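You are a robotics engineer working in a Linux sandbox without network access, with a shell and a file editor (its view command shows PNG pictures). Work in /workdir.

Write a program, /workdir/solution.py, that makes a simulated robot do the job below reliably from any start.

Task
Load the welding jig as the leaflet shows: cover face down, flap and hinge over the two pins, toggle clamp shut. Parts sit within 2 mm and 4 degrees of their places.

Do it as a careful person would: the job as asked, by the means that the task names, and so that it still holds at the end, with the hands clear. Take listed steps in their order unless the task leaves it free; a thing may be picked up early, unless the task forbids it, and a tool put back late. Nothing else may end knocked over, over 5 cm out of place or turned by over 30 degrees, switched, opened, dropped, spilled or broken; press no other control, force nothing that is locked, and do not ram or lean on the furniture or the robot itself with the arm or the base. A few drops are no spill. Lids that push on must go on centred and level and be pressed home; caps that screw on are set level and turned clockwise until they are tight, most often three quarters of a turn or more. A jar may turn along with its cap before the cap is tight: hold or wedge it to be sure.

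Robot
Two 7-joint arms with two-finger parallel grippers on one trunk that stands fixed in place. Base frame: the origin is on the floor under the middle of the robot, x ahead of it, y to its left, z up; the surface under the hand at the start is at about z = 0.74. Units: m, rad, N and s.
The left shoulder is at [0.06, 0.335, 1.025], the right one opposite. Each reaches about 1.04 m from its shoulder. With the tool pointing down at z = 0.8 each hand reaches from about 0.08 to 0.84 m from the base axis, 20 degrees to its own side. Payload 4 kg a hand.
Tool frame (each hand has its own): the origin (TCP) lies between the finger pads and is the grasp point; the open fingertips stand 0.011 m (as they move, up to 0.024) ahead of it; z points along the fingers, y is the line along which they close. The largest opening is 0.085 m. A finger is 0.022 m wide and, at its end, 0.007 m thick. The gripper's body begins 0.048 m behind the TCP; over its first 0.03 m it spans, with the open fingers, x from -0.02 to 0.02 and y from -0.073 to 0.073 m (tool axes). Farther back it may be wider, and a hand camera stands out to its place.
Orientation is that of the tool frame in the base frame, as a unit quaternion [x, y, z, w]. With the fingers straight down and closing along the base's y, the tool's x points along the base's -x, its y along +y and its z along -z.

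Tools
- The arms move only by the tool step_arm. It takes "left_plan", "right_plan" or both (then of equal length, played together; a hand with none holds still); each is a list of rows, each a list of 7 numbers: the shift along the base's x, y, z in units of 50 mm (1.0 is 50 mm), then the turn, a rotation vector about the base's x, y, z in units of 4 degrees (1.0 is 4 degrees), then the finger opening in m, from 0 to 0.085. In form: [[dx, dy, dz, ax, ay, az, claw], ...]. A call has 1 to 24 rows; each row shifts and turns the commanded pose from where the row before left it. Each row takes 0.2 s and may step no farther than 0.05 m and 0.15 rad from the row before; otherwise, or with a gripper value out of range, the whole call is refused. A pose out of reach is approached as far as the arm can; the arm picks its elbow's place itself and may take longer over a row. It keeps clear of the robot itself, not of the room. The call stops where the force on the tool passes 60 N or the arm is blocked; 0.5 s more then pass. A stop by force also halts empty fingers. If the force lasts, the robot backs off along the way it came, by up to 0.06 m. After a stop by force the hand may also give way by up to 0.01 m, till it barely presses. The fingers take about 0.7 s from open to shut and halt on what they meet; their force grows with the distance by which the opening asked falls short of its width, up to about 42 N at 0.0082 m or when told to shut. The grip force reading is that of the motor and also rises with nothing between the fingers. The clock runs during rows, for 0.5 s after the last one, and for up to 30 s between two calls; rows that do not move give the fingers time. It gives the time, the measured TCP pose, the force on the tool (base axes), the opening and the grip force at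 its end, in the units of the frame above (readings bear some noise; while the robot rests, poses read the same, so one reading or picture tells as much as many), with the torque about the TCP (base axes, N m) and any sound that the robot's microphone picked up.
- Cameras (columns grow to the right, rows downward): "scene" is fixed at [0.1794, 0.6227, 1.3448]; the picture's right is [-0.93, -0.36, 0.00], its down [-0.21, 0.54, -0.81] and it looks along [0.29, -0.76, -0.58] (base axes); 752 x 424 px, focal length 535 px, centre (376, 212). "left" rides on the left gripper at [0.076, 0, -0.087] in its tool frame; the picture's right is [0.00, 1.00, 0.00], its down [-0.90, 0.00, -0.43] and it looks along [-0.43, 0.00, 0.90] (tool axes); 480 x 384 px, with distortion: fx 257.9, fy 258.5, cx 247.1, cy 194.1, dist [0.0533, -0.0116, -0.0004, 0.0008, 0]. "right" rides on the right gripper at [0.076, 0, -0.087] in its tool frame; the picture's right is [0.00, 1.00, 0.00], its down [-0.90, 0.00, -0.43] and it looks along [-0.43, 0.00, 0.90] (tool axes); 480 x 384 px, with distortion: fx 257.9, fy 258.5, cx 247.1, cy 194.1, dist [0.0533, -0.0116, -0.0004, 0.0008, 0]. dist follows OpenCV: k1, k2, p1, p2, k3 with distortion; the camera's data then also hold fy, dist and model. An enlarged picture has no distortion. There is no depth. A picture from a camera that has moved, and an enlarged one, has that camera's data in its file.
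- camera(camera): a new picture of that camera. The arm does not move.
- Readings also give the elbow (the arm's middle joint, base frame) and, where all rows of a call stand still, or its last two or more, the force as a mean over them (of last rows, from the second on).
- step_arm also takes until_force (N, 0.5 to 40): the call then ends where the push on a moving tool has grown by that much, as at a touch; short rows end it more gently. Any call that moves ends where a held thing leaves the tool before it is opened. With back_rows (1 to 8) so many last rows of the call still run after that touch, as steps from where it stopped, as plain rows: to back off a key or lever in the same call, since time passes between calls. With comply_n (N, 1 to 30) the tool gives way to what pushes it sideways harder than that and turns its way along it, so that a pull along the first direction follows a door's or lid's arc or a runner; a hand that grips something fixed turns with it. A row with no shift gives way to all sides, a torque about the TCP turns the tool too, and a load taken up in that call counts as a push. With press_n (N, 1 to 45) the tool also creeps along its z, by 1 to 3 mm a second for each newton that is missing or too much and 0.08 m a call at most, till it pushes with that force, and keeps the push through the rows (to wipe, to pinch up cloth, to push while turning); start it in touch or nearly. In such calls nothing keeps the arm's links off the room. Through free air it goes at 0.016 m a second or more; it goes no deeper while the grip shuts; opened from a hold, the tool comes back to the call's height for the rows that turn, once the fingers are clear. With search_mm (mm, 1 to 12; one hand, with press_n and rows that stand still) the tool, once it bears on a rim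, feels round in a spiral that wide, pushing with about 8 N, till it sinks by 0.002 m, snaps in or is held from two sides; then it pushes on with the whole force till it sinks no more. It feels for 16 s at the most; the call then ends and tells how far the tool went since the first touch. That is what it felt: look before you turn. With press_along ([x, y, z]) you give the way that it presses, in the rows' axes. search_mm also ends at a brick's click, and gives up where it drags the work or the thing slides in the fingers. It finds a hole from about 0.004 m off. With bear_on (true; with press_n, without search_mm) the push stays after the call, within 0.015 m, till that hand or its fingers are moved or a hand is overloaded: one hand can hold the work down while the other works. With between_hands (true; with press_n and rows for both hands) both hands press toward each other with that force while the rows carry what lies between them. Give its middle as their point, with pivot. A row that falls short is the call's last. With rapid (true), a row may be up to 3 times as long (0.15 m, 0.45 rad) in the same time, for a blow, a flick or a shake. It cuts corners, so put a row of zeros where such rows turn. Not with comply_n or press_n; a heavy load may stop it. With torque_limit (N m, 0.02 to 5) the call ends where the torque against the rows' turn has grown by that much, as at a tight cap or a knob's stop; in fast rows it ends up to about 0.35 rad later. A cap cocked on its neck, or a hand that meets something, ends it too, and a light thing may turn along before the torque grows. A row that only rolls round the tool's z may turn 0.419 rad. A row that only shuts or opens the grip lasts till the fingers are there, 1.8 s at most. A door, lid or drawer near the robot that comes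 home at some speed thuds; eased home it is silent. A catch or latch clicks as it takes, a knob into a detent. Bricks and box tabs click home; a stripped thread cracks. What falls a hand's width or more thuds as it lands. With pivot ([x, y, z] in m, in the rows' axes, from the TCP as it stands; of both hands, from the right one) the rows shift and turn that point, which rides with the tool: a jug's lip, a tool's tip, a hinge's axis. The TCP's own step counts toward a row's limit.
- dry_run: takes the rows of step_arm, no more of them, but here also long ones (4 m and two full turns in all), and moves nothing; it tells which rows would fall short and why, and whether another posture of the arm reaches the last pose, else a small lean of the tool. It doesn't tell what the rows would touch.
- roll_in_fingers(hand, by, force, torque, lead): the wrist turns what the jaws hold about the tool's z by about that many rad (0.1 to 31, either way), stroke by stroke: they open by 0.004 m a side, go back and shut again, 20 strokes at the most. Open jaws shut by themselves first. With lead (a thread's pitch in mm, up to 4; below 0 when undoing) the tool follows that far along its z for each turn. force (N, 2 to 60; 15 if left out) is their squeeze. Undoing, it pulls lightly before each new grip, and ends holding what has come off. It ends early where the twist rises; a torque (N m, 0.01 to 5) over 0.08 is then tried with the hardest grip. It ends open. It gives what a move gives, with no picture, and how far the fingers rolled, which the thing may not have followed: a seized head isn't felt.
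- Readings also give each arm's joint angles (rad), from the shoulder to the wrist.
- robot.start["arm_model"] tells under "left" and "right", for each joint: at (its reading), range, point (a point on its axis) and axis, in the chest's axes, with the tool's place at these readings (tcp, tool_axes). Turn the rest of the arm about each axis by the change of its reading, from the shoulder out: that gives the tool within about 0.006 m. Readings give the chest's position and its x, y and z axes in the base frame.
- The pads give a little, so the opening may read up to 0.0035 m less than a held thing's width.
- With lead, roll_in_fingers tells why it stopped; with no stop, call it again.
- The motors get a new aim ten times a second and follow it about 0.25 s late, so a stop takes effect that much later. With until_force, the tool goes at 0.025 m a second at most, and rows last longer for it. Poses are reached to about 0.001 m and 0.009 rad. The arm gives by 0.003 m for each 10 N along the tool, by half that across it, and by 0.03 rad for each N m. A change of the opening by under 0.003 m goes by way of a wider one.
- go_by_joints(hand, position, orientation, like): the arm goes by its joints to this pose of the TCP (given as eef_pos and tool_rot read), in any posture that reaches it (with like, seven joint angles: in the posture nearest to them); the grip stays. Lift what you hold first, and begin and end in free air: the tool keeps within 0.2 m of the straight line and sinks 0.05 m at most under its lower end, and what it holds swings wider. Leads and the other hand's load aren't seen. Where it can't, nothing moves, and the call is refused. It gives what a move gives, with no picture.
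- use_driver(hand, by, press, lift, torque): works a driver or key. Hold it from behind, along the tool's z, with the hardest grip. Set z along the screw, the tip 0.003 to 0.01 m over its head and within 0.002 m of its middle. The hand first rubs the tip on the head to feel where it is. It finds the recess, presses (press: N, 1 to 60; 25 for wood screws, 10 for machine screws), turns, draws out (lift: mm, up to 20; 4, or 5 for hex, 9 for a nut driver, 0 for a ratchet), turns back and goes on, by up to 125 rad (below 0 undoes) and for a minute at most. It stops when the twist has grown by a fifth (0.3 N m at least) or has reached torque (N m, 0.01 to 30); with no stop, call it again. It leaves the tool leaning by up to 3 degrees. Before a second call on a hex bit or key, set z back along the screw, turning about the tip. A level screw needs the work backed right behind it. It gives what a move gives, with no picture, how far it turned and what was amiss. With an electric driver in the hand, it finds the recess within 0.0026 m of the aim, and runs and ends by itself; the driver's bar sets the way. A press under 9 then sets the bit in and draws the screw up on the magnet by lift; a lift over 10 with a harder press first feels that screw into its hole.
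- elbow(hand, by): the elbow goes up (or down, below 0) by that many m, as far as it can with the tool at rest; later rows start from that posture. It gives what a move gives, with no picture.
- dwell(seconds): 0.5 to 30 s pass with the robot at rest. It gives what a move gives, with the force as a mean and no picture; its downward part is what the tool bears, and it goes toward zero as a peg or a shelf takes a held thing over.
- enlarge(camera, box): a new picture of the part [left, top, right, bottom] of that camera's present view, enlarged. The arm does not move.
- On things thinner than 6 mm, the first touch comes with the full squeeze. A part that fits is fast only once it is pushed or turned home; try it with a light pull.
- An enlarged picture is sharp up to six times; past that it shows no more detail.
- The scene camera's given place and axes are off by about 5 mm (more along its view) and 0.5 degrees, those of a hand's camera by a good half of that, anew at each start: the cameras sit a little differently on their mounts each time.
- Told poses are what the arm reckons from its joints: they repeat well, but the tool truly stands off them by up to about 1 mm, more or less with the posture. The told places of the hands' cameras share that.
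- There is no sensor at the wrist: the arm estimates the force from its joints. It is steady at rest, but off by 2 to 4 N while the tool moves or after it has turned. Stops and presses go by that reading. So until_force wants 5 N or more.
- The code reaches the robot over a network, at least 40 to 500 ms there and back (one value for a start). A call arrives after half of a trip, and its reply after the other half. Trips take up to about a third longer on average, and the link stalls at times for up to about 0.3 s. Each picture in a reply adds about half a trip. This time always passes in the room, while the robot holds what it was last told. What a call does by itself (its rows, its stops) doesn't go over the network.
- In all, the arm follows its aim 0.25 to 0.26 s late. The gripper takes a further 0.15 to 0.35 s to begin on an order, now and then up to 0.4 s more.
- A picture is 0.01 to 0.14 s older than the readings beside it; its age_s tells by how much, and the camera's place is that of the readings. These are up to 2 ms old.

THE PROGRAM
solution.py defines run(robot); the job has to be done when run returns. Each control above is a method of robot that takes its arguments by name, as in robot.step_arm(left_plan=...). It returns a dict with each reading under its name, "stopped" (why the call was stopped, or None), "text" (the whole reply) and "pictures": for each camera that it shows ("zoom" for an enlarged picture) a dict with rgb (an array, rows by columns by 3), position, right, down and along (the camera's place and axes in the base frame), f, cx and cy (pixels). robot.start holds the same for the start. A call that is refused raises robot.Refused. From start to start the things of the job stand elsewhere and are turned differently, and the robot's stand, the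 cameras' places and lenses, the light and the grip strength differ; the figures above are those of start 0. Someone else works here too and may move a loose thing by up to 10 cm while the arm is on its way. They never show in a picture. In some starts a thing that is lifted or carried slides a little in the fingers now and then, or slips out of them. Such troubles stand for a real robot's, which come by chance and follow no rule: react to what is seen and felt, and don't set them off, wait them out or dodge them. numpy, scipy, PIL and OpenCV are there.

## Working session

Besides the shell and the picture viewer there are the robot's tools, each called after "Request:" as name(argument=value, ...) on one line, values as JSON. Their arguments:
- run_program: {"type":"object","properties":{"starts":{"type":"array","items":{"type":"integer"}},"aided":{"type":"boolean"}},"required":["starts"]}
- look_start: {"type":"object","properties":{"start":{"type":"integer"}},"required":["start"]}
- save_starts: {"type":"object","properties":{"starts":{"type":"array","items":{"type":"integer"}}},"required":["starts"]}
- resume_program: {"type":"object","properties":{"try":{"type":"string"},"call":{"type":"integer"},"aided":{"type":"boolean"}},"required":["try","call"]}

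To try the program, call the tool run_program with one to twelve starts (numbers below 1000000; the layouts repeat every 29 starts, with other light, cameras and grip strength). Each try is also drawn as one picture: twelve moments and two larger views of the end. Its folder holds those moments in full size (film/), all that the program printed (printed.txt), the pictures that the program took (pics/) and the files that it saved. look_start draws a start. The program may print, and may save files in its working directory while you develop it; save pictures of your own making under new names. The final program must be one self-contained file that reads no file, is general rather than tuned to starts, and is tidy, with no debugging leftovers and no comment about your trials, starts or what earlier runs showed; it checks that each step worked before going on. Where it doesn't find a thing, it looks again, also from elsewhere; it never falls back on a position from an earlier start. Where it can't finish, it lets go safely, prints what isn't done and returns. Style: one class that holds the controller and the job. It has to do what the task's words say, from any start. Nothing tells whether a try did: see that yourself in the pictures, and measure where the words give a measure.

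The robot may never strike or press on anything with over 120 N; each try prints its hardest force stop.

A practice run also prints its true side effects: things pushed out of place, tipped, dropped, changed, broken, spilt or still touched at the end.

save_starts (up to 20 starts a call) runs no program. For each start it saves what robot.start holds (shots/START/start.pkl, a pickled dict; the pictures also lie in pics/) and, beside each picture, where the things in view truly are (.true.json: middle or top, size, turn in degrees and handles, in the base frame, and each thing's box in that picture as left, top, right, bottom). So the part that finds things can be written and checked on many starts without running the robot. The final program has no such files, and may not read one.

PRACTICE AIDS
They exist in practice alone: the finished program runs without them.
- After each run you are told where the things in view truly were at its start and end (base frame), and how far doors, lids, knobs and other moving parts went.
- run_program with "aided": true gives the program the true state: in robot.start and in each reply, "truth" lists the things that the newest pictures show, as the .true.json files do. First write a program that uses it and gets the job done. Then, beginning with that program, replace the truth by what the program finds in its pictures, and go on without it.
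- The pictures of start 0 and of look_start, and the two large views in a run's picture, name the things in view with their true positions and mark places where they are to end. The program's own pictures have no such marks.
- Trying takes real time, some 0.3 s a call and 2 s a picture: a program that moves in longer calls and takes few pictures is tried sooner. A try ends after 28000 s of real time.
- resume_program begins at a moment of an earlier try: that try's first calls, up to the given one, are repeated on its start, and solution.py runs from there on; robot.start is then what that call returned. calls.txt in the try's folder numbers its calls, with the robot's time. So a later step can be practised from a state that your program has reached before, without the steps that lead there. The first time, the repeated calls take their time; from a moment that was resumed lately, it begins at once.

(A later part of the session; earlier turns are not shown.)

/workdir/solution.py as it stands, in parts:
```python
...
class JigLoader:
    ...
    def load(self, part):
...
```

```bash
cd /workdir && cat src/a_head.py src/b_motion.py
```

```text
"""Load the welding jig: cover face down, flap and hinge over the pins, toggle clamp shut.

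Everything is found by fitting edge models to the hand cameras' pictures. Poses are 4 x 4
matrices in the base frame. The jig's frame lies in the middle of its copper bed, with x
along the bed away from the pins and the clamp on the -y side. A part's frame lies in the
middle of its underside and has the jig's axes when the part is seated.
"""
from itertools import pairwise, permutations, product
from types import SimpleNamespace

import cv2
import numpy as np
from scipy import fft
from scipy.optimize import least_squares
from scipy.spatial.transform import Rotation

MM = 0.001


def shift(x=0.0, y=0.0, z=0.0):
    pose = np.eye(4)
    pose[:3, 3] = x, y, z
    return pose


def turn(x=0.0, y=0.0, z=0.0):
    """The pose turned by this rotation vector, in degrees."""
    pose = np.eye(4)
    pose[:3, :3] = cv2.Rodrigues(np.radians([x, y, z]))[0]
    return pose


def inverse(pose):
    return np.linalg.inv(pose)


def apply(pose, points):
    return np.asarray(points) @ pose[:3, :3].T + pose[:3, 3]


def rotation(pose):
    """A pose's rotation vector, in degrees."""
    return Rotation.from_matrix(pose[:3, :3]).as_rotvec(degrees=True)


def heading(pose):
    """How far a pose's y axis is turned about the vertical, in degrees."""
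    return np.degrees(np.arctan2(-pose[0, 1], pose[1, 1]))


def distance(pose, other):
    return np.linalg.norm((pose - other)[:3, 3])


def lean(pose):
    """How far a pose's z axis is from the vertical, in degrees."""
    return np.degrees(np.arccos(min(abs(pose[2, 2]), 1)))


def unit(vectors):
    return vectors / np.maximum(np.linalg.norm(vectors, axis=-1, keepdims=True), 1e-12)


# An edge model has a row for each sample: its point, its tangent and the height of the wall
# under it. The material lies to the left of the tangent. Sizes are given in mm.

def line(start, end, count, wall=0.0):
    start, end = np.array(start, float), np.array(end, float)
    points = start + (np.arange(count)[:, None] + 0.5) / count * (end - start)
    return np.c_[points * MM, np.tile([*unit(end - start), wall * MM], (count, 1))]


def outline(x0, x1, y0, y1, z, spacing, wall=0.0, corner=2.0, opening=False):
    corners = np.array([(x0, y0, z), (x1, y0, z), (x1, y1, z), (x0, y1, z)], float)
    if opening:
        corners = corners[::-1]
    sides = []
    for start, end in zip(corners, np.roll(corners, -1, axis=0)):
        trim = corner * unit(end - start)
        count = round((np.linalg.norm(end - start) - 2 * corner) / spacing)
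        sides.append(line(start + trim, end - trim, max(count, 1), wall))
    return np.vstack(sides)


def hole(x, y, z, diameter, count):
    angle = np.arange(count) * 2 * np.pi / count
    cos, sin, one = np.cos(angle), np.sin(angle), np.ones(count)
    points = np.c_[x + diameter / 2 * cos, y + diameter / 2 * sin, z * one]
    return np.c_[points * MM, sin, -cos, 0 * one, z * MM * one]


def fingertip(width):
    """How far the fingertips stand ahead of the TCP at this opening."""
    return np.sqrt(0.0575 ** 2 - (width / 2 - 0.0055) ** 2) - 0.033


def tool_pose(position, yaw, tilt=0.0):
    """Fingers down, the camera on the -x side at yaw 0; a tilt swings the camera upward."""
    return shift(*position) @ turn(z=yaw) @ turn(y=180 + tilt)


def tips_at(position, yaw, tilt=0.0, width=0.0):
    return tool_pose(position, yaw, tilt) @ shift(z=-fingertip(width))


def grasp_by(tips, yaw, tilt, width, opening, leeway, weak=False):
    """A way to hold a part, in mm: where in its frame the fingertips go (z is that of their lower
    corner), its width between them, their opening to come with, and how far they may stop short."""
    position = np.add(tips, (0, 0, 11 * abs(np.sin(np.radians(tilt))))) * MM
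    return SimpleNamespace(pose=tips_at(position, yaw, tilt, width * MM), width=width * MM,
                           opening=opening * MM, leeway=leeway * MM, weak=weak)


def alike(grasp, other):
    return grasp.width == other.width and distance(grasp.pose, other.pose) < 0.04


def on_lever(angle, out, above=0.0):
    """A point in the jig's frame, given from the clamp's pivot in axes turned by angle."""
    return apply(shift(-0.04, -0.088, 0.028) @ turn(x=angle), (0, out, above))


SIDE = {"left": 1, "right": -1}
OTHER = {"left": "right", "right": "left"}
EASY_POSTURE = [-0.5, 0.4, -0.7, 1.6, 0.3, 1.3, 1.4]
CAMERA = shift(0.076, 0, -0.087) @ turn(y=-25.5) @ turn(z=90)
WIDE_OPEN = 0.085
TABLE_Z = 0.74
BED_HEIGHT = 16 * MM
SHEET = 1.2
TRIES = 15

# The wrist's place in the tool's frame, and how far from its shoulder it can go with ease.
WRIST = (0, 0, -0.31)
ARM_LENGTH = 0.71

# At this height over the bed the TCP passes over the open clamp.
TRAVEL_HEIGHT = 0.16

# The clamp arm's angle when open, and the handle's angle to the arm.
CLAMP_OPEN = 95
HANDLE = 22.8

# Balls (centre, radius) around the open clamp; the last, large one stands for the leaflet.
OBSTACLES = np.array(
    [(*on_lever(-90, out), 0.018) for out in (0, 0.02)]
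    + [(*on_lever(CLAMP_OPEN, out), 0.009) for out in np.linspace(0.02, 0.064, 5)]
    + [(*on_lever(CLAMP_OPEN + HANDLE, out), 0.01) for out in np.linspace(0.03, 0.082, 6)]
    + [(*on_lever(CLAMP_OPEN, 0.059, -0.012), 0.011), (1.82, 0, -1.11, 2)])

# Shares of a model's edges that bear out a partly hidden thing where it is expected, that make
# a sighting worth a closer look, that make it certain, and that leave nothing to improve.
BORNE_OUT = 0.6
LIKELY = 0.63
CERTAIN = 0.73
CLEAR = 0.82

JIG = SimpleNamespace(
    name="jig", radius=0.17, grid=2.5 * MM,
    edges=np.vstack([outline(-111, 111, -53, 53, 0, 5, wall=5),
                     outline(60.8, 103.2, -122.2, -69.8, -5, 5)]))

# A part also has its usual hand, the height over the bed at which it is carried, the turns at
# which it looks alike, its seats in the jig's frame and its grasps: the cover between window and
# rim or by the rim alone, the flap by its tab, the hinge by its ends or its knuckle.
COVER = SimpleNamespace(
    name="cover", hand="left", radius=0.125, grid=1.5 * MM, lift=0.032, lookalikes=(0, 180),
    edges=np.vstack([outline(-109, 109, -51.3, 51.3, 8, 8, wall=8, corner=12),
                     outline(-79.2, -0.8, -34, 34, SHEET, 4, wall=SHEET, opening=True),
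                     hole(-94.5, -27, SHEET, 10, 12)]
                    + [outline(x - 10.3, x + 10.3, y - 1.5, y + 1.5, SHEET, 20, wall=SHEET,
                               corner=1.4, opening=True)
                       for x in (25.3, 53.4, 81.5) for y in np.linspace(-34.2, 34.2, 10)]),
    seats=[shift()],
    grasps=[grasp_by((-15 - tilt / 10, side * 43, -5), 90 - 90 * way, way * tilt, 18, 32, 7)
            for side, way, tilt in product((1, -1), (1, -1), (0, 12, 24))]
    + [grasp_by((20, side * 51.5, 0.5), yaw, 0, SHEET, 14, 4, weak=True)
       for side, yaw in product((1, -1), (0, 180))])
FLAP = SimpleNamespace(
    name="flap", hand="right", radius=0.05, grid=1.5 * MM, lift=0.028, lookalikes=(0, 180, 90, 270),
    edges=np.vstack([outline(-37, 37, -33, 33, SHEET, 5, wall=SHEET),
                     hole(-26, -19.5, SHEET, 4.5, 14), hole(26, -19.5, SHEET, 4.5, 14),
                     hole(20, 12, SHEET, 3.3, 14),
                     line((-11, 26, 17), (11, 26, 17), 10)]),
    seats=[shift(-0.04)],
    grasps=[grasp_by((0, 26, 3.5 - abs(tilt) / 20), yaw, tilt, SHEET, 10, 8)
            for yaw, tilt in product((0, 180), range(-40, 41, 10))])
HINGE = SimpleNamespace(
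    name="hinge", hand="right", radius=0.043, grid=1.5 * MM, lift=0.025, lookalikes=(0,),
    edges=np.vstack([outline(-37.5, 37.5, -19, 19, SHEET, 5, wall=SHEET)]
                    + [hole(x, y, SHEET, 4.5, 10) for x in (-26, 0, 26) for y in (-11.5, 11.5)]),
    seats=[shift(-0.04, -0.031, SHEET * MM) @ turn(z=yaw) for yaw in (0, 180)],
    grasps=[grasp_by((0, way * y, -1.5), -90 * way, tilt, 75, 85, 4) for way in (1, -1)
            for tilt, y in ((25, 5), (10, 0), (-5, 3), (-15, -2), (-25, -5), (-35, -6))]
    + [grasp_by((0, 0, 0.7), yaw, tilt, 5, 14, 3, weak=True)
       for yaw, tilt in product((0, 180), range(-40, 41, 20))])
PARTS = COVER, FLAP, HINGE

# A free patch of the jig's base plate, where a small part can wait or be taken afresh.
LAY_BY = [shift(0.06, -0.1, -0.005) @ turn(z=yaw) for yaw in (0, 180)]

# A hinge that has fallen on its back rests on its knuckle, with its leaves this much higher.
# Taken with the hand leaning low, it can be swung on past upright.
KNUCKLE = 3.8 * MM
UPTURNED = SimpleNamespace(**{**vars(HINGE), "edges": HINGE.edges + KNUCKLE * np.eye(7)[2]})
LOW_GRASP = grasp_by((0, -4, -0.5), -90, -40, 75, 85, 4)


class JigLoader:
    """Works with one hand at a time, while the other waits at the side."""

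    def __init__(self, robot):
        self.robot = robot
        self.state = robot.start
        self.hand = "left"
        self.claw = WIDE_OPEN
        self.mount = {hand: np.eye(4) for hand in SIDE}
        self.jigs = {}
        self.last_seen = {}
        self.missed = []
        self.grasp = None
        self.grip = None
        self.done = set()

    @property
    def jig(self):
        """The jig's pose as the working arm reckons it."""
        return self.jigs[self.hand]

    # ---------------------------------------------------------------- moving

    @property
    def tool(self):
        pose = shift(*self.state[self.hand + "_eef_pos"])
        pose[:3, :3] = Rotation.from_quat(self.state[self.hand + "_tool_rot"]).as_matrix()
        return pose

    @property
    def side(self):
        return SIDE[self.hand]

    @property
    def width(self):
        return self.state[self.hand + "_width"]

    def wrist_is_flipped(self):
        return self.state[self.hand + "_joint angles"][5] < 0

    def twist(self, pose):
        """How far this tool pose is turned from the middle of the wrist's range, in degrees."""
        return (heading(pose) - self.side * 145 + 180) % 360 - 180

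    def path(self, poses, step):
        """Row-sized steps through these tool poses, turning the way that the wrist can."""
        def coordinates(pose):
            yaw = self.twist(pose) + self.side * 145
            return np.r_[pose[:3, 3], yaw, rotation(inverse(tool_pose((0, 0, 0), yaw)) @ pose)]

        path = [poses[0]]
        for start, end in pairwise(map(coordinates, poses)):
            change = end - start
            angle = abs(change[3]) + np.linalg.norm(change[4:])
            count = int(max(np.linalg.norm(change[:3]) / step, angle / 8)) + 1
            path += [tool_pose(point[:3], point[3]) @ turn(*point[4:])
                     for point in np.linspace(start, end, count + 1)[1:]]
        return path

    def rows(self, path):
        return [[*((end - start)[:3, 3] / 0.05).tolist(),
                 *(rotation(end @ inverse(start)) / 4).tolist(), self.claw]
                for start, end in pairwise(path)]

    def move(self, *poses, step=0.04, rest=2, **options):
        """Take the tool through these poses; tells whether it got there."""
        path = self.path([self.tool, *poses], step)
        rows = self.rows(path + rest * path[-1:])
        for first in range(0, len(rows), 24):
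            plan = {self.hand + "_plan": rows[first:first + 24]}
            self.state = self.robot.step_arm(**plan, **options)
            if self.state["stopped"] or "out of reach" in self.state["text"]:
                return False
        return True

    def travel(self, *poses, **options):
        """A move that has to arrive; the late news of a lost load is no reason to give up."""
        while not self.move(*poses, **options):
            if "left the tool" not in (self.state["stopped"] or ""):
                raise RuntimeError(f"the {self.hand} arm did not get where it was sent")

    def creep(self, pose, step=0.003, force=8):
        """Move slowly, stopping at a touch."""
        return self.move(pose, step=step, until_force=force)

    def set_claw(self, opening):
        self.claw = opening
        self.travel(rest=5)

    def reaches(self, poses):
        path = self.path([self.tool, *poses], 0.04)
        path = [path[index] for index in np.linspace(0, len(path) - 1, 25).astype(int)]
        reply = self.robot.dry_run(**{self.hand + "_plan": self.rows(path)})
        return not reply.get(self.hand + " hand would fall short")

    def within_reach(self, pose):
        """This pose, drawn level toward the shoulder by as much as the arm needs."""
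        arm = apply(pose, WRIST) - (0.06, 0.335 * self.side, 1.025)
        excess = np.linalg.norm(arm[:2]) - np.sqrt(ARM_LENGTH ** 2 - arm[2] ** 2)
        return shift(*-max(excess, 0) * unit(arm[:2])) @ pose

    def raised(self, pose, height=TRAVEL_HEIGHT):
        """This pose, lifted to at least that height over the bed."""
        return self.within_reach(shift(z=max(self.jig[2, 3] + height - pose[2, 3], 0)) @ pose)

    def waiting_pose(self):
        return tool_pose((0.38, 0.42 * self.side, TABLE_Z + 0.31), 90 * self.side)

    def unwind(self):
        """Bring the hand up and to the side, in a posture that leaves the wrist room to turn."""
        pose = self.waiting_pose()
        goal = dict(hand=self.hand, position=pose[:3, 3].tolist(), like=EASY_POSTURE,
                    orientation=Rotation.from_matrix(pose[:3, :3]).as_quat().tolist())
        rise = TABLE_Z + 0.26 - self.tool[2, 3]
        if rise > 0:
            self.move(self.within_reach(shift(z=rise) @ self.tool), step=0.02)
        try:
            self.state = self.robot.go_by_joints(**goal)
        except self.robot.Refused:
            self.move(shift(*(pose - self.tool)[:3, 3]) @ self.tool)
            self.state = self.robot.go_by_joints(**goal)

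    def withdraw(self):
        self.claw = WIDE_OPEN
        self.travel(self.within_reach(shift(z=0.03) @ self.tool), self.waiting_pose())

    def use(self, hand):
        if hand != self.hand:
            self.withdraw()
            self.hand = hand

    def clearance(self, poses, width, load=()):
        """How near the hand and its load (points in the tool's frame) come to an obstacle."""
        tip, half = fingertip(width), width / 2
        # Boxes in the tool's frame: x from and to, half the extent in y, z from and to.
        boxes = np.array([(-0.011, 0.011, half + 0.008, tip - 0.02, tip),
                          (-0.014, 0.014, half + 0.02, tip - 0.04, tip - 0.02),
                          (-0.02, 0.02, half + 0.033, tip - 0.058, tip - 0.04),
                          (-0.02, 0.02, 0.6 * half + 0.048, tip - 0.075, tip - 0.058),
                          (-0.02, 0.02, 0.25 * half + 0.063, -0.095, tip - 0.075),
                          (-0.037, 0.037, 0.043, -0.15, -0.075),
                          (-0.06, 0.06, 0.06, -0.3, -0.15),
                          (0.03, 0.1, 0.025, -0.13, -0.07)])
        low = np.c_[boxes[:, 0], -boxes[:, 2], boxes[:, 3]]
        high = boxes[:, [1, 2, 4]]
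        centres = np.array([apply(inverse(pose) @ self.jig, OBSTACLES[:, :3])
                            for pose in self.path(poses, 0.012)])[:, :, None]
        gaps = np.concatenate([centres - np.clip(centres, low, high),
                               centres - np.reshape(load, (-1, 3))], axis=2)
        return (np.linalg.norm(gaps, axis=3) - OBSTACLES[:, 3:]).min()

    def route(self, load, end):
        """The shortest way to carry a load low around the clamp, or else the way over it."""
        start = self.tool
        need = min(0.016, *(self.clearance([pose], self.width, load) for pose in (start, end)))
        spots = [apply(self.jig, (x, y, 0))
                 for x in (-0.15, -0.11, 0.03, 0.06) for y in (-0.21, -0.1, -0.02, 0.04)]
        routes = [[start, *(shift(*(spot - pose[:3, 3])[:2]) @ pose
                            for spot, pose in zip(stops, [start] * early + [end] * count)), end]
                  for count in range(3) for stops in permutations(spots, count)
                  for early in range(count + 1)]
        routes.sort(key=lambda route: sum(distance(a, b) for a, b in pairwise(route)))
        for route in routes:
            if self.clearance(route, self.width, load) > need - MM:
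                return route[1:]
        return [self.raised(start), self.raised(end), end]
```

```bash
cd /workdir && cat src/d_job.py
```

```text
    # ---------------------------------------------------------------- finding things

    def survey(self):
        """Find the jig, measure it with each hand, and note where the parts seem to lie."""
        for hand in "left", "right":
            self.hand = hand
            self.unwind()
        for x, y in (0.48, 0), (0.45, -0.2), (0.45, 0.15), (0.62, -0.1), (0.33, -0.1):
            centre = np.array([x, y, TABLE_Z + BED_HEIGHT])
            view = self.colours_of(self.look_at(centre, 1, 180, 10, TABLE_Z + 0.31))
            guesses = self.candidates(JIG, view, shift(*centre), 0.3, 3)
            score, pose = self.best_fit(JIG, guesses, [view])
            if score > LIKELY:
                break
        else:
            raise RuntimeError("the jig was not found")
        views = self.measure_jig(shift(*pose[:2, 3], centre[2]) @ turn(z=heading(pose)))
        for part in PARTS:
            _, self.last_seen[part.name] = self.search(
                part, views, self.jig @ shift(-0.06, 0.13 * SIDE[part.hand], -0.004), 0.17)
        self.use("left")
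        self.measure_jig(self.jigs["right"])

    def measure_jig(self, rough):
        """Measure the jig by sight and its height by touch; gives the views from high up."""
        self.jigs[self.hand] = rough
        views = []
        for height, yaw in (0.27, 180), (0.27, 90), (0.27, 10), (0.15, 10), (0.15, 90), (0.15, 180):
            pose = rough @ tool_pose((-0.02, 0.025 * self.side, height), yaw * self.side)
            self.travel(self.within_reach(pose))
            views.append(self.picture(rough[:3, 3], 1))
        self.calibrate(views)
        self.jig[2, 3] = self.feel_bed(views[:3])
        self.calibrate(views)
        if self.support(JIG, self.jig, [*map(self.colours_of, views)], [2]) < BORNE_OUT:
            raise RuntimeError("the views of the jig do not agree")
        return views[:3]

    def feel_bed(self, views):
        """Touch the barest patch of the bed lightly and give its height."""
        spots = np.array([(0.04, 0.025, 0), (0.08, -0.02, 0), (-0.085, 0.025, 0)])
        patch = np.array(list(product(*2 * [np.linspace(-0.02, 0.02, 5)], [0])))
        copper = [self.tint(view, spots[:, None] + patch, (1, 0, -1)) for view in views]
        touch = self.jig @ tips_at(spots[np.min(copper, axis=(0, 2)).argmax()], 180)
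        self.claw = 0.0
        self.travel(self.raised(touch), shift(z=0.025) @ touch)
        for depth in np.arange(3, 14, 2) * MM:
            self.creep(shift(z=-depth) @ touch, force=12)
            if self.tool[2, 3] > touch[2, 3] - depth + 2 * MM:
                break
        height = self.tool[2, 3] - fingertip(0)
        self.travel(self.raised(touch))
        return height

    def hand_for(self, part, pose):
        """The part's usual hand, unless the pose is far over on the other side."""
        other = OTHER[part.hand]
        return other if (pose[1, 3] - self.jig[1, 3]) * SIDE[other] > 0.1 else part.hand

    def two_views(self, target, radius):
        if self.wrist_is_flipped():
            self.unwind()
        z = self.jig[2, 3] + max(TRAVEL_HEIGHT, 1.2 * radius)
        angles = [(90, 20), (170, -5)]
        if self.twist(self.tool) * self.side > -15:
            angles.reverse()
        return [self.look_at(target, radius, yaw, tilt, z) for yaw, tilt in angles]

    def inspect(self, part, guess, extent):
        """Look for a part within extent of a guess near the jig; gives (score, pose, views)."""
        self.use(self.hand_for(part, guess))
        local = inverse(self.jig) @ guess
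        local[:3, 3] = np.clip(local[:3, 3], (-0.2, -0.35, -0.016), (0.12, 0.35, 0.006))
        guess = self.jig @ local
        views = self.two_views(guess[:3, 3], part.radius + extent)
        return *self.search(part, views, guess, extent), views

    def locate(self, part):
        """The part's pose and views of it, sought where it was last seen and then all around the jig."""
        last = self.last_seen[part.name]
        stations = [self.jig @ shift(x, y, -0.006)
                    for x in (-0.1, 0.06) for y in (-0.3, -0.17, 0, 0.17, 0.3)]
        stations.sort(key=lambda guess: (self.hand_for(part, guess) != part.hand,
                                         distance(guess, last)))
        for guess, extent in [(last, 0.025)] + [(guess, 0.13) for guess in [last] + stations]:
            score, pose, views = self.inspect(part, guess, extent)
            if score > LIKELY and max(extent, distance(pose, guess)) > 0.03:
                score, pose, views = self.inspect(part, pose, 0.025)
            if score > CERTAIN:
                self.last_seen[part.name] = pose
                return pose, views
        raise RuntimeError(f"the {part.name} was not found")

    @staticmethod
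    def sits_at(pose, seat, offset=2 * MM, angle=3):
        error = inverse(seat) @ pose
        return (np.linalg.norm(error[:2, 3]) < offset and abs(error[2, 3]) < 3 * MM
                and np.linalg.norm(rotation(error)) < angle)

    def knuckle_shows(self, pose, views):
        """Whether the hinge shows the broad band of its knuckle, not the thin seam of its back."""
        across = np.linspace(-6, 6, 49)
        points = np.array([[(x, y, SHEET) for y in across] for x in range(-34, 35, 4)]) * MM
        spreads = []
        for view in views:
            pixels = self.project(view, apply(self.fit(HINGE, pose, [view], (1.5, 1)), points))
            slope = np.gradient(np.median(self.sample(view.image, pixels).mean(axis=2), axis=0))
            spreads.append(np.linalg.norm(unit(slope) * across))
        return np.mean(spreads) > 1.25

    def clamp_is_shut(self, views):
        """Whether the clamp's red handle shows, and does so at the very end of its swing."""
        angles = np.arange(-10, CLAMP_OPEN)
        points = [[on_lever(angle + HANDLE, out, above) for out in np.linspace(0.04, 0.086, 9)
                   for above in (-0.006, 0, 0.006)] for angle in angles]
        redness = np.mean([self.tint(view, points, (1, -2, 1)) for view in views], axis=(0, 2))
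        return np.ptp(redness) > 0.15 and angles[redness.argmax()] < 5

    # ---------------------------------------------------------------- handling parts

    def way_in(self, pose):
        """Down from the travel height, the last stretch along the fingers."""
        back = pose @ shift(z=-0.1)
        return [self.raised(back), back, pose]

    def choose_grasp(self, part, pose, seats):
        """The grasp and the seat that leave the hand the most room, among those in reach."""
        options = []
        for grasp, seat in product(part.grasps, seats + LAY_BY * (part is not COVER)):
            take, put = pose @ grasp.pose, self.jig @ seat @ grasp.pose
            room = [self.clearance(self.way_in(take) + [shift(z=0.045) @ take], grasp.opening),
                    self.clearance(self.way_in(put), grasp.opening)]
            if min(room) > 0 and (take @ CAMERA)[2, 3] > self.jig[2, 3] + 0.05:
                cost = ((lean(take) + lean(put) + abs(self.twist(take) - self.twist(put))) / 10
                        + abs(self.twist(take)) / 90
                        - np.minimum(room, 0.015).sum() / MM
                        + sum(30 * alike(grasp, missed) + 15 * (grasp is missed)
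                              for missed in self.missed)
                        + 40 * grasp.weak + 40 * all(seat is not wanted for wanted in seats))
                options.append((cost, grasp, seat, self.way_in(take) + [put]))
        for _, grasp, seat, poses in sorted(options, key=lambda option: option[0]):
            if self.reaches(poses):
                return grasp, self.jig @ seat
        raise RuntimeError(f"the {part.name} lies where the hand cannot take it")

    def holding(self):
        if self.grasp is None or self.claw > self.grasp.width:
            return False
        return self.width > 0.4 * self.grasp.width and abs(self.width - self.grasp.width) < 0.004

    def pick(self, part, pose):
        """Close the fingers on the part, if it still lies at that pose."""
        take = pose @ self.grasp.pose
        self.claw = self.grasp.opening
        self.travel(*self.way_in(take)[:2])
        self.creep(take @ shift(z=-0.03), step=0.005, force=12)
        view = self.picture(pose[:3, 3], part.radius + 0.015)
        score, seen = self.best_fit(part, [pose], [view])
        if score < LIKELY or distance(seen, pose) > 0.005:
            return False
        self.creep(take)
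        if distance(self.tool, take) < self.grasp.leeway:
            self.grip = inverse(self.tool) @ pose
            self.set_claw(max(self.grasp.width - 0.015, 0.0))
        self.missed.append(self.grasp)
        return self.holding()

    def sense_grip(self, part):
        """See how the part sits in the fingers now; tells whether it is still held."""
        held = self.tool @ self.grip
        self.last_seen[part.name] = held
        if not self.holding():
            return False
        view = self.picture(held[:3, 3], part.radius + 0.01)
        score, pose = self.best_fit(part, [held], [view])
        if score < CLEAR:
            pads = self.tool @ shift(z=fingertip(self.width) - 0.004)
            slips = product((0, -0.006, 0.006), (0, 0.003), range(-14, 15, 7), range(0, 22, 3))
            guesses = [pads @ shift(x, 0, z) @ turn(y=tilt) @ turn(x=sag * self.grip[0, 0])
                       @ inverse(pads) @ held for x, z, tilt, sag in slips]
            score, pose = self.best_fit(part, [pose] + guesses, [view])
        if score < CERTAIN:
            return False
        self.grip = inverse(self.tool) @ pose
        return True

    def over(self, seat, height):
        """The tool pose that holds the part this high over the seat."""
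        return shift(z=height) @ seat @ inverse(self.grip)

    def can_seat(self, part, seat):
        """Whether the part is still held in a way that lets the hand put it into this seat."""
        return (self.sense_grip(part) and lean(self.over(seat, 0)) < 45
                and self.clearance([self.over(seat, 0)], self.width) > -2 * MM)

    def lift(self, part):
        """Lift the part to its carrying height, and again by as much as it sags."""
        for least in 0.015, 0:
            lowest = apply(self.tool @ self.grip, part.edges[:, :3])[:, 2].min()
            rise = max(self.jig[2, 3] + part.lift - lowest, least)
            self.move(shift(z=rise) @ self.tool, step=0.01)
            if not self.sense_grip(part):
                return False
        self.missed = []
        return True

    def carry(self, part, seat):
        end = self.over(seat, self.jig[2, 3] + part.lift - seat[2, 3])
        arrived = self.move(*self.route(apply(self.grip, part.edges[::2, :3]), end), step=0.015)
        return self.can_seat(part, seat) and arrived

    def lower(self, part, seat):
        """Line the held part up just over the pins and stops, and lower it into its seat."""
        height = self.jig[2, 3] + 0.014 - seat[2, 3]
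        for x, y in (0, 0), (0, 0), (0, 1), (0, -1), (1, 0), (-1, 0):
            aim = seat @ shift(x * MM, y * MM)
            for _ in range(4):
                self.move(self.over(aim, height), step=0.005)
                if not self.can_seat(part, seat):
                    return False
                if self.sits_at(self.tool @ self.grip, shift(z=height) @ aim, 0.4 * MM, 1):
                    break
            # Fingertips that reach below the part touch down first; it sinks the rest when let go.
            tips = [(x, 0, fingertip(self.width)) for x in (-0.011, 0.011)]
            gap = max(-apply(inverse(self.grip), tips)[:, 2].min(), 0)
            self.creep(self.over(aim, gap - 0.5 * MM), step=0.002)
            if (not self.sense_grip(part)
                    or self.sits_at(self.tool @ self.grip, shift(z=gap) @ seat, angle=4)):
                return True
            self.move(shift(z=height) @ self.tool, step=0.005)
        return False

    def set_down(self):
        """Lower whatever is still between the fingers until it rests on something."""
        if self.holding():
            drop = self.tool[2, 3] - fingertip(self.width) - self.jig[2, 3] + BED_HEIGHT
            self.creep(shift(z=-drop) @ self.tool)

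    def let_go(self):
        """Open the fingers and back straight out."""
        self.set_claw(self.grasp.opening)
        self.grasp = None
        top, back, _ = self.way_in(self.tool)
        self.travel(self.tool @ shift(z=-0.02), step=0.007, rest=0)
        self.travel(back, top, rest=0)

    def transfer(self, part, pose, seats):
        """One try at moving a part to one of these seats."""
        self.grasp, seat = self.choose_grasp(part, pose, seats)
        if not (self.pick(part, pose) and self.lift(part)
                and self.carry(part, seat) and self.lower(part, seat)):
            self.set_down()
        self.let_go()

    def turn_over(self, pose):
        """Bring the upturned hinge to the lay-by or, once there, tip it over one long edge."""
        spot = self.jig @ LAY_BY[0]
        pose = pose @ shift(z=-KNUCKLE) @ turn(z=180 * (pose[:3, 1] @ spot[:3, 1] < 0))
        if not self.sits_at(pose, spot, 0.01, 20):
            self.transfer(UPTURNED, pose, LAY_BY)
            return
        self.grasp = LOW_GRASP
        swing = [spot @ shift(y=0.012) @ turn(x=angle) for angle in range(0, 106, 15)]
        if (self.pick(UPTURNED, pose) and self.lift(UPTURNED)
                and self.move(*(self.over(each, 0.026) for each in swing), step=0.01)):
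            self.creep(self.over(swing[-1], 0.02))
        self.let_go()

    # ---------------------------------------------------------------- the job

    def clear_bed(self):
        """Lay the flap aside if it lies where the cover has to go."""
        for _ in range(TRIES):
            pose, _ = self.locate(FLAP)
            points = apply(inverse(self.jig) @ pose, FLAP.edges[:, :3])
            if not np.all(np.abs(points[:, :2]) < (0.113, 0.055), axis=1).any():
                return
            self.transfer(FLAP, pose, LAY_BY)
        raise RuntimeError("the flap could not be cleared off the bed")

    def load(self, part):
        for _ in range(TRIES):
            pose, views = self.locate(part)
            if part is HINGE and not self.knuckle_shows(pose, views):
                self.turn_over(pose)
            elif not any(self.sits_at(pose, self.jig @ seat) for seat in part.seats):
                self.transfer(part, pose, part.seats)
            else:
                self.done.add(part.name)
                return
        raise RuntimeError(f"the {part.name} could not be seated")

    def check_jig(self):
        """Look the jig over, from other places too if a part seems amiss, and note what is done."""
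        self.use("right")
        self.done = set()
        for x, radius in (-0.02, 0.11), (-0.05, 0.09), (0, 0.15):
            views = self.two_views(apply(self.jig, (x, -0.02, 0.01)), radius)
            if self.clamp_is_shut(views):
                self.done.add("clamp")
            for part in PARTS:
                seat = self.jig @ part.seats[0]
                score, pose = self.best_fit(part, [seat], views)
                if score > BORNE_OUT and self.sits_at(pose, seat, angle=4):
                    self.done.add(part.name)
            if all(part.name in self.done for part in PARTS):
                break

    def push_clamp(self):
        """Sweep the handle over with the shut fingertips until the toggle snaps home."""
        arc = [self.jig @ tips_at(on_lever(angle + HANDLE, 0.072, 0.008) - (0, 0.011, 0), -90)
               for angle in np.linspace(CLAMP_OPEN, 0, 20)]
        behind = self.jig @ shift(y=-0.015) @ inverse(self.jig) @ arc[0]
        self.claw = 0.0
        self.travel(self.raised(behind, 0.18))
        self.creep(behind, step=0.005, force=12)
        self.move(*arc, until_force=35)
        self.travel(self.raised(self.tool), step=0.02)

    def load_and_clamp(self):
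        for _ in range(5):
            missing = [part for part in PARTS if part.name not in self.done]
            for part in missing:
                self.load(part)
            if not missing:
                self.push_clamp()
            self.check_jig()
            if "clamp" in self.done:
                break

    def retreat(self):
        """Put down what is held and take the hand out of the way."""
        if self.grasp:
            self.set_down()
            self.let_go()
        self.unwind()

    def attempt(self, stage):
        """Do a stage of the job, afresh after any trouble; tells whether it came to its end."""
        for _ in range(4):
            try:
                stage()
                return True
            except (RuntimeError, self.robot.Refused) as trouble:
                print("Trouble:", trouble)
                self.retreat()
        return False

    def run(self):
        try:
            if all(map(self.attempt, (self.survey, self.clear_bed, self.load_and_clamp))):
                self.withdraw()
        except (RuntimeError, self.robot.Refused) as trouble:
            print("Stopped:", trouble)
        missing = [name for name in ("cover", "flap", "hinge", "clamp") if name not in self.done]
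        print("Not done: " + ", ".join(missing) if missing else "The jig is loaded and clamped.")


def run(robot):
    JigLoader(robot).run()
```

```bash
cd /workdir && sed -n 110,175p runs/031_start1016/log.txt | cut -c1-420 | grep -v "^   view"
```

```text
    142 move Jv<[ -0.6  14.2 180. ] h90.0 [ 0. 20.]> -> True err [ 0.3 -0.2  1.5] [-0.  0.  0.] E1.40 q1.1 F[-1.0, 1.0, 1.0] w0.0853   
142 best_fit cover -> (0.9156, J<[0.1 0.5 0.1] h0.1 [-0.  -0.8]>)
142 best_fit cover -> (0.9156, J<[0.1 0.5 0.1] h0.1 [-0.  -0.8]>)
142 inspect cover J<[-0.6 -0.2  5. ] h-0.2 [-0.1  0.1]> 0.025 -> (0.9156, J<[0.1 0.5 0.1] h0.1 [-0.  -0.8]>, (v25, v26))
142 == locate flap
    146 move Jv<[ -0.3  14.  211.5] h90.0 [-0. 20.]> Jv<[-51.7 429.4 294.4] h90.0 [-0. -0.]> -> True err [ 0.3  1.1 -1.1] [-0.1 -0.1 -0.2] E1.44 q1.8 F[-2.3, 0.9, -1.0] w0.0853   
    148 move Jv<[ -57.6 -232.4  160. ] h-89.9 [-0. 20.]> -> True err [-0.8 -1.2 -0.1] [-0.1  0.  -0.2] E1.43 q1.9 F[1.5, 0.3, 0.7] w0.0848   
    152 move Jv<[   0.3 -206.4  160. ] h-169.9 [-0. -5.]> -> True err [ 0.6 -0.1 -0.4] [-0.  -0.2  0.1] E1.41 q-0.1 F[0.0, 1.2, 0.6] w0.0848   
152 best_fit flap -> (0.8902, J<[ -57.4 -216.8   -0.7] h97.3 [22.5 -3.6]>)
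152 best_fit flap -> (0.8903, J<[ -57.4 -216.8   -0.7] h97.3 [22.5 -3.6]>)
152 inspect flap J<[ -57.6 -216.7   -1.3] h97.3 [22.4 -3.2]> 0.025 -> (0.8903, J<[ -57.4 -216.8   -0.7] h97.3 [22.5 -3.6]>, (v27, v28))
152 == transfer flap J<[ -57.4 -216.8   -0.7] h97.3 [22.5 -3.6]>
152 reaches (Jv<[ -29.1 -263.9  160. ] h-82.7 [-22.2  23.4]>, Jv<[ -29.1 -263.9  120.2] h-82.7 [-22.2  23.4]>, Jv<[ -69.1 -228.5   35.6] h-82.7 [-22.2  23.4]>, Jv<[-48.3  26.   29.1] h180.0 [ 0. 20.]>) -> True
152 choose_grasp flap J<[ -57.4 -216.8   -0.7] h97.3 [22.5 -3.6]> (<[-40.   0.   0.] h-0.0 [0. 0.]>) -> (v<[-8.3 26.  29.1] h180.0 [ 0. 20.]>, J<[-40.   0.   0.] h0.0 [0. 0.]>)
    158 move Jv<[ -29.1 -263.9  160. ] h-82.7 [-22.2  23.4]> Jv<[ -29.1 -263.9  120.2] h-82.7 [-22.2  23.4]> -> True err [-0.3  0.5 -0.5] [-0.1 -0.1  0.2] E1.36 q1.8 F[0.8, 1.6, 1.1] w0.0091   
    162 move Jv<[ -57.1 -239.1   61. ] h-82.7 [-22.2  23.4]> -> True err [-0.5 -0.7  0.2] [-0.1 -0.1  0.2] E1.34 q1.8 F[1.8, -1.9, -0.5] w0.0091   
162 best_fit flap -> (0.8974, J<[ -57.3 -216.4   -0.7] h97.5 [24.8 -2.9]>)
    165 move Jv<[ -69.1 -228.5   35.6] h-82.7 [-22.2  23.4]> -> True err [ 0.8 -0.8  0.5] [ 0.2  0.4 -0.2] E1.33 q1.8 F[-1.3, 0.8, -0.5] w0.0091   
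    167 move  -> True E1.33 q1.8 F[-1.0, 0.8, -0.3] w0.0013   
167 pick flap J<[ -57.4 -216.8   -0.7] h97.3 [22.5 -3.6]> -> True ff15.3
    170 move Jv<[ -68.2 -229.5   78.3] h-82.8 [-22.6  23.6]> -> True err [-0.1  0.4 -0.4] [ 0. -0. -0.] E1.35 q1.8 F[-2.2, 1.9, -0.5] w0.0013   
170 best_fit flap -> (0.9664, J<[ -57.9 -216.3   40.5] h97.3 [23.4 -2.9]>)
170 sense_grip flap -> True v<[-9.8 25.8 30. ] h179.9 [ 0.5 21. ]> w0.0013
    171 move Jv<[ -68.3 -229.1   78.9] h-82.8 [-22.6  23.6]> -> True err [ 0.   0.2 -0.2] [ 0. -0. -0.] E1.35 q1.8 F[-1.9, 1.5, -0.4] w0.0013   
171 best_fit flap -> (0.9809, J<[ -57.8 -216.1   41.5] h97.3 [23.9 -2.9]>)
171 sense_grip flap -> True v<[-9.9 26.  29.6] h179.9 [ 0.9 21.1]> w0.0013
171 route arr Jv<[-49.9  26.   57.6] h179.9 [ 0.9 21.1]> -> (Jv<[-150.  -100.    57.6] h179.9 [ 0.9 21.1]>, Jv<[-150.   -20.    57.6] h179.9 [ 0.9 21.1]>, Jv<[-49.9  26.   57.6] h179.9 [ 0.9 21.1]>)
    174 move Jv<[-150.   -20.    57.6] h179.9 [ 0.9 21.1]> Jv<[-49.9  26.   57.6] h179.9 [ 0.9 21.1]> -> False err [ -60.4 -189.    11. ] [11.4  3.5 46.8] E1.38 q1.9 F[-2.0, 0.6, -1.0] w0.0013   UNREACH 2, -0.4531, 1.376] right hand out of reach, approached as far as the arm can: row 9 (row 9: joint 4 at its end (1 is at the shoulder); short by 0.008 m and 0.087 rad) right joints allow a turn about t
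174 best_fit flap -> (0.9511, J<[ -88.6 -168.7   35.3] h47.3 [12.8 -1.5]>)
174 sense_grip flap -> True v<[-9.7 26.5 28.4] h179.9 [ 2.2 20.9]> w0.0013
174 == set_down 
    177 move Jv<[-110.1 -163.1    8.3] h-132.9 [-10.5  22.3]> -> False err [ 2.1  0.7 40.6] [-0.2  0.7  0.7] E1.19 q2.0 F[0.4, 1.7, 0.1] w0.0013   UNREACH 42, -0.5831, 1.19] right hand out of reach, approached as far as the arm can: row 8 (row 8: joint 4 at its end (1 is at the shoulder); short by 0.004 m and 0.0 rad) right joints allow a turn about the
    179 move  -> True E1.19 q2.0 F[0.1, 2.3, 0.8] w0.0099   
    180 move Jv<[-110.4 -170.3   67.2] h-132.3 [-10.9  21.7]> -> True err [-0.2  0.4  0.5] [-0.  -0.2 -0.2] E1.21 q2.1 F[0.4, 1.1, -0.1] w0.0099   
    182 move Jv<[-119.8 -201.8  140.1] h-132.3 [-10.9  21.7]> Jv<[-119.8 -201.8  160. ] h-132.3 [-10.9  21.7]> -> True err [ 0.1 -0.8 -0.6] [ 0.  -0.1 -0. ] E1.22 q2.4 F[0.2, 2.0, 1.7] w0.0099   
182 == locate flap
182 == unwind 
    184 move Jv<[-119.7 -202.5  244.4] h-132.3 [-10.8  21.8]> -> True err [-0.5  0.2 -0.1] [-0. -0.  0.] E1.25 q2.5 F[-0.8, 1.2, 0.2] w0.0099   
    195 move Jv<[ -88.5 -185.2  160. ] h-89.9 [-0. 20.]> -> True err [-0.7 -0.   0.3] [0.1 0.1 0. ] E1.43 q1.5 F[0.0, 0.6, 1.9] w0.0853   
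    199 move Jv<[ -34.8 -159.2  160. ] h-169.9 [-0. -5.]> -> True err [0.4 0.3 0.1] [ 0.1 -0.   0.3] E1.42 q-0.4 F[-1.1, 0.7, 0.8] w0.0853   
199 best_fit flap -> (0.9274, J<[ -88.5 -166.8   -1.6] h47.2 [-2.6  3.5]>)
199 best_fit flap -> (0.9266, J<[ -88.5 -166.8   -1.6] h47.2 [-2.6  3.5]>)
199 inspect flap J<[ -88.6 -168.7   34.6] h47.1 [11.5 -1.3]> 0.025 -> (0.9266, J<[ -88.5 -166.8   -1.6] h47.2 [-2.6  3.5]>, (v33, v34))
    201 move Jv<[ -30.3 -156.4  160. ] h-169.9 [-0. -5.]> -> True err [-0.1  0.5  0.2] [ 0.1 -0.  -0.2] E1.41 q-0.4 F[-1.8, 2.1, 0.4] w0.0853   
    205 move Jv<[ -88.4 -182.5  160. ] h-89.9 [-0. 20.]> -> True err [ 0.5  0.2 -0.2] [ 0.  -0.3 -0.2] E1.43 q1.5 F[-0.6, 2.4, 0.4] w0.0853   
205 best_fit flap -> (0.9267, J<[ -88.4 -166.5   -0.9] h47.2 [-2.5  3.2]>)
205 best_fit flap -> (0.9263, J<[ -88.4 -166.5   -0.9] h47.2 [-2.5  3.2]>)
205 inspect flap J<[ -88.5 -166.8   -1.6] h47.2 [-2.6  3.5]> 0.025 -> (0.9263, J<[ -88.4 -166.5   -0.9] h47.2 [-2.5  3.2]>, (v35, v36))
205 == transfer flap J<[ -88.4 -166.5   -0.9] h47.2 [-2.5  3.2]>
205 reaches (Jv<[-135.6 -171.1  160. ] h-132.8 [ 2.5 16.8]>, Jv<[-135.6 -171.1  123.1] h-132.8 [ 2.5 16.8]>, Jv<[-112.9 -152.8   27.5] h-132.8 [ 2.5 16.8]>, Jv<[-48.3  26.   29.1] h180.0 [ 0. 20.]>) -> False
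205 reaches (Jv<[-149. -186.  160.] h-132.8 [ 2.5 26.8]>, Jv<[-149.  -186.   116.3] h-132.8 [ 2.5 26.8]>, Jv<[-115.5 -155.7   27.1] h-132.8 [ 2.5 26.8]>, Jv<[-52.1  26.   28.5] h180.0 [-0. 30.]>) -> False
205 reaches (Jv<[-161.2 -199.8  160. ] h-132.8 [ 2.5 36.8]>, Jv<[-161.2 -199.8  106. ] h-132.8 [ 2.5 36.8]>, Jv<[-117.9 -158.3   26. ] h-132.8 [ 2.5 36.8]>, Jv<[-55.6  26.   27.2] h180.0 [ 0. 40.]>) -> False
205 reaches (Jv<[-121.3 -155.5  160. ] h-132.8 [2.5 6.8]>, Jv<[-121.3 -155.5  126.2] h-132.8 [2.5 6.8]>, Jv<[-110.1 -149.9   27. ] h-132.8 [2.5 6.8]>, Jv<[-44.2  26.   28.8] h180.0 [ 0. 10.]>) -> True
205 choose_grasp flap J<[ -88.4 -166.5   -0.9] h47.2 [-2.5  3.2]> (<[-40.   0.   0.] h-0.0 [0. 0.]>) -> (v<[-4.2 26.  28.8] h180.0 [ 0. 10.]>, J<[-40.   0.   0.] h0.0 [0. 0.]>)
```

```bash
cd /workdir && grep -n -E "UNREACH|== |choose_grasp|Trouble" runs/031_start1017/log.txt | cut -c1-460
```

```text
1:0 == unwind 
2:4 == unwind 
52:83 == locate flap
61:94 == locate cover
70:105 == transfer cover J<[ -0.2 174.9   3.4] h0.0 [-0.3 -0.5]>
72:105 choose_grasp cover J<[ -0.2 174.9   3.4] h0.0 [-0.3 -0.5]> (<[0. 0. 0.] h-0.0 [0. 0.]>) -> (v<[-15.   43.   19.4] h180.0 [ 0. -0.]>, J<[-0.  0.  0.] h0.0 [0. 0.]>)
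93:124 == lower cover J<[-0.  0.  0.] h0.0 [0. 0.]>
117:138 == locate cover
125:144 == locate flap
134:156 == transfer flap J<[ -88.5 -129.5   -5. ] h-144.7 [-12.2   6.2]>
136:156 choose_grasp flap J<[ -88.5 -129.5   -5. ] h-144.7 [-12.2   6.2]> (<[-40.   0.   0.] h-0.0 [0. 0.]>) -> (v<[ 4.2 26.  28.8] h180.0 [ -0. -10.]>, J<[-40.   0.   0.] h-0.0 [0. 0.]>)
138:    166 move Jv<[ -79.7 -169.2   45.2] h35.3 [ 12.1 -16.2]> -> False err [ -6.3 -20.7  58.3] [  0.2   0.4 -39.3] E1.44 q-3.0 F[-0.5, 0.7, 0.7] w0.0097   UNREACH 14, -0.316, 1.438] right hand out of reach, approached as far as the arm can: row 6 (row 6: joint 4, 7 at its end (1 is at the shoulder); short by 0.002 m and 0.14 rad) right joints allow a turn about
141:    167 move Jv<[ -76.4 -159.4   17.1] h35.3 [ 12.1 -16.2]> -> False err [ -9.9 -30.4  86.6] [  0.1   0.4 -39.8] E1.44 q-3.1 F[-0.1, 1.2, -0.3] w0.0097   UNREACH , -0.3141, 1.4381] right hand out of reach, approached as far as the arm can: row 1 (row 1: joint 4, 7 at its end (1 is at the shoulder); short by 0.002 m and 0.122 rad) right joints allow a turn abou
143:167 == set_down 
146:    172 move Jv<[-115.1 -208.2  197.6] h-4.5 [ 12.3 -15.9]> Jv<[-115.1 -208.2  197.6] h-4.5 [ 12.3 -15.9]> -> False err [ 19.8  12.3 -62.2] [-0.3 -0.2  0.1] E1.44 q-3.1 F[1.1, 1.1, -0.7] w0.0097   UNREACH 6, -0.305, 1.4448] right hand out of reach, approached as far as the arm can: row 1 (row 1: joint 4, 7 at its end (1 is at the shoulder); short by 0.026 m and 0.0 rad) right joints allow a turn about 
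147:172 == retreat 
148:172 == unwind 
150:190 == locate flap
158:196 == transfer flap J<[ -88.8 -129.5   -5.3] h-144.7 [-12.    6.4]>
164:196 choose_grasp flap J<[ -88.8 -129.5   -5.3] h-144.7 [-12.    6.4]> (<[-40.   0.   0.] h-0.0 [0. 0.]>) -> (v<[ 0.  26.  27.8] h180.0 [ 0. -0.]>, J<[-40.   0.   0.] h-0.0 [0. 0.]>)
181:    227 move Jv<[-150.  -20.   59.] h35.1 [12.  -6.6]> Jv<[-39.4  26.6  54. ] h-179.8 [ 1.8 -0.1]> -> False err [-81.1 -35.3   3. ] [ -8.6  -9.2 157.8] E0.98 q-3.1 F[2.3, 1.0, -0.3] w0.0011   UNREACH 31, 0.087, 0.9809] right hand out of reach, approached as far as the arm can: row 21 (row 21: joint 7 at its end (1 is at the shoulder); short by 0.002 m and 0.052 rad) right joints allow a turn about
185:227 == set_down 
190:235 == locate flap
191:    236 move Jv<[-106.9    1.3  160. ] h-89.8 [-0. 20.]> -> False err [-26.3 -23.4  -0.3] [-15.6 -21.2  61.9] E1.07 q-3.1 F[-0.9, 0.9, -1.7] w0.085   UNREACH 33, 0.0882, 1.071] right hand out of reach, approached as far as the arm can: row 2 (row 2: joint 6, 7 at its end (1 is at the shoulder); short by 0.003 m and 0.105 rad) right joints allow a turn abou
192:236 == retreat 
193:236 == unwind 
194:    238 move Jv<[-133.   -22.3  243.3] h-24.9 [ 9.2 -3.4]> -> False err [ -0.1  -2.4 -50.6] [ 0.1 -0.2  0.5] E1.10 q-3.1 F[-1.8, 0.8, 1.4] w0.085   UNREACH 9, 0.0832, 1.1009] right hand out of reach, approached as far as the arm can: row 3 (row 3: joint 6, 7 at its end (1 is at the shoulder); short by 0.017 m and 0.0 rad) right joints allow a turn about 
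195:252 == locate flap
203:260 == transfer flap J<[-107.5   15.2    8. ] h157.8 [ 3.3 -8.8]>
205:260 choose_grasp flap J<[-107.5   15.2    8. ] h157.8 [ 3.3 -8.8]> (<[-40.   0.   0.] h-0.0 [0. 0.]>) -> (v<[ 0.  26.  27.8] h180.0 [ 0. -0.]>, J<[-40.   0.   0.] h-0.0 [0. 0.]>)
226:285 == lower flap J<[-40.   0.   0.] h-0.0 [0. 0.]>
246:298 == locate flap
254:303 == locate hinge
262:311 == transfer hinge J<[  50.6 -204.6    0.4] h0.0 [ 0.1 -0.2]>
264:311 choose_grasp hinge J<[  50.6 -204.6    0.4] h0.0 [ 0.1 -0.2]> (<[-40.  -31.    1.2] h-0.0 [0. 0.]>, <[-40.  -31.    1.2] h180.0 [0. 0.]>) -> (v<[-0.   4.3 14.2] h-90.0 [ 0. -5.]>, J<[-40.  -31.    1.2] h-0.0 [0. 0.]>)
285:334 == lower hinge J<[-40.  -31.    1.2] h-0.0 [0. 0.]>
305:347 == locate hinge
313:353 == check_jig 
330:364 == push_clamp 
335:380 == check_jig 
```

```bash
cd /workdir && cat > t24.py <<'E'
import pickle, numpy as np, re
from solution import *
s=pickle.load(open('shots/0/start.pkl','rb'))
m=s['arm_model']['right']
print(m.keys() if isinstance(m,dict) else type(m))
for j in (m['joints'] if 'joints' in m else m): print(j)
E
python t24.py; grep -n -m3 -E "jig|calib" runs/031_start1016/log.txt | cut -c1-250; ls runs/031_start1016
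```

```text
dict_keys(['at', 'range', 'point', 'axis', 'slides', 'tcp', 'tool_axes'])
at
range
point
axis
slides
tcp
tool_axes
5:10 best_fit jig -> (0.963, <[427.6 -11.4 755.5] h-0.1 [ 0.1 -0. ]>)
18:29 calibrate (v2, v3, v4, v5, v6, v7) -> None sup 0.93 jig [430.8  -9.6 756. ] -0.07 mount [-0.1 -2.7 -1.7] [-0.  -0.3 -0.1]
23:37 calibrate (v2, v3, v4, v5, v6, v7) -> None sup 0.93 jig [430.8  -9.6 755.6] -0.07 mount [-0.1 -2.8 -1.3] [-0.  -0.3 -0.1]
calls.txt
film
film.png
log.txt
pics
printed.txt
solution.py
view001.pkl
view002.pkl
view003.pkl
view004.pkl
view005.pkl
view006.pkl
view007.pkl
view008.pkl
view009.pkl
view010.pkl
view011.pkl
view012.pkl
view013.pkl
view014.pkl
view015.pkl
view016.pkl
view017.pkl
view018.pkl
view019.pkl
view020.pkl
view021.pkl
view022.pkl
view023.pkl
view024.pkl
view025.pkl
view026.pkl
view027.pkl
view028.pkl
view029.pkl
view030.pkl
view031.pkl
view032.pkl
view033.pkl
view034.pkl
view035.pkl
view036.pkl
view037.pkl
view038.pkl
view039.pkl
view040.pkl
view041.pkl
view042.pkl
view043.pkl
view044.pkl
view045.pkl
view046.pkl
view047.pkl
view048.pkl
view049.pkl
view050.pkl
view051.pkl
view052.pkl
view053.pkl
view054.pkl
view055.pkl
view056.pkl
view057.pkl
view058.pkl
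```

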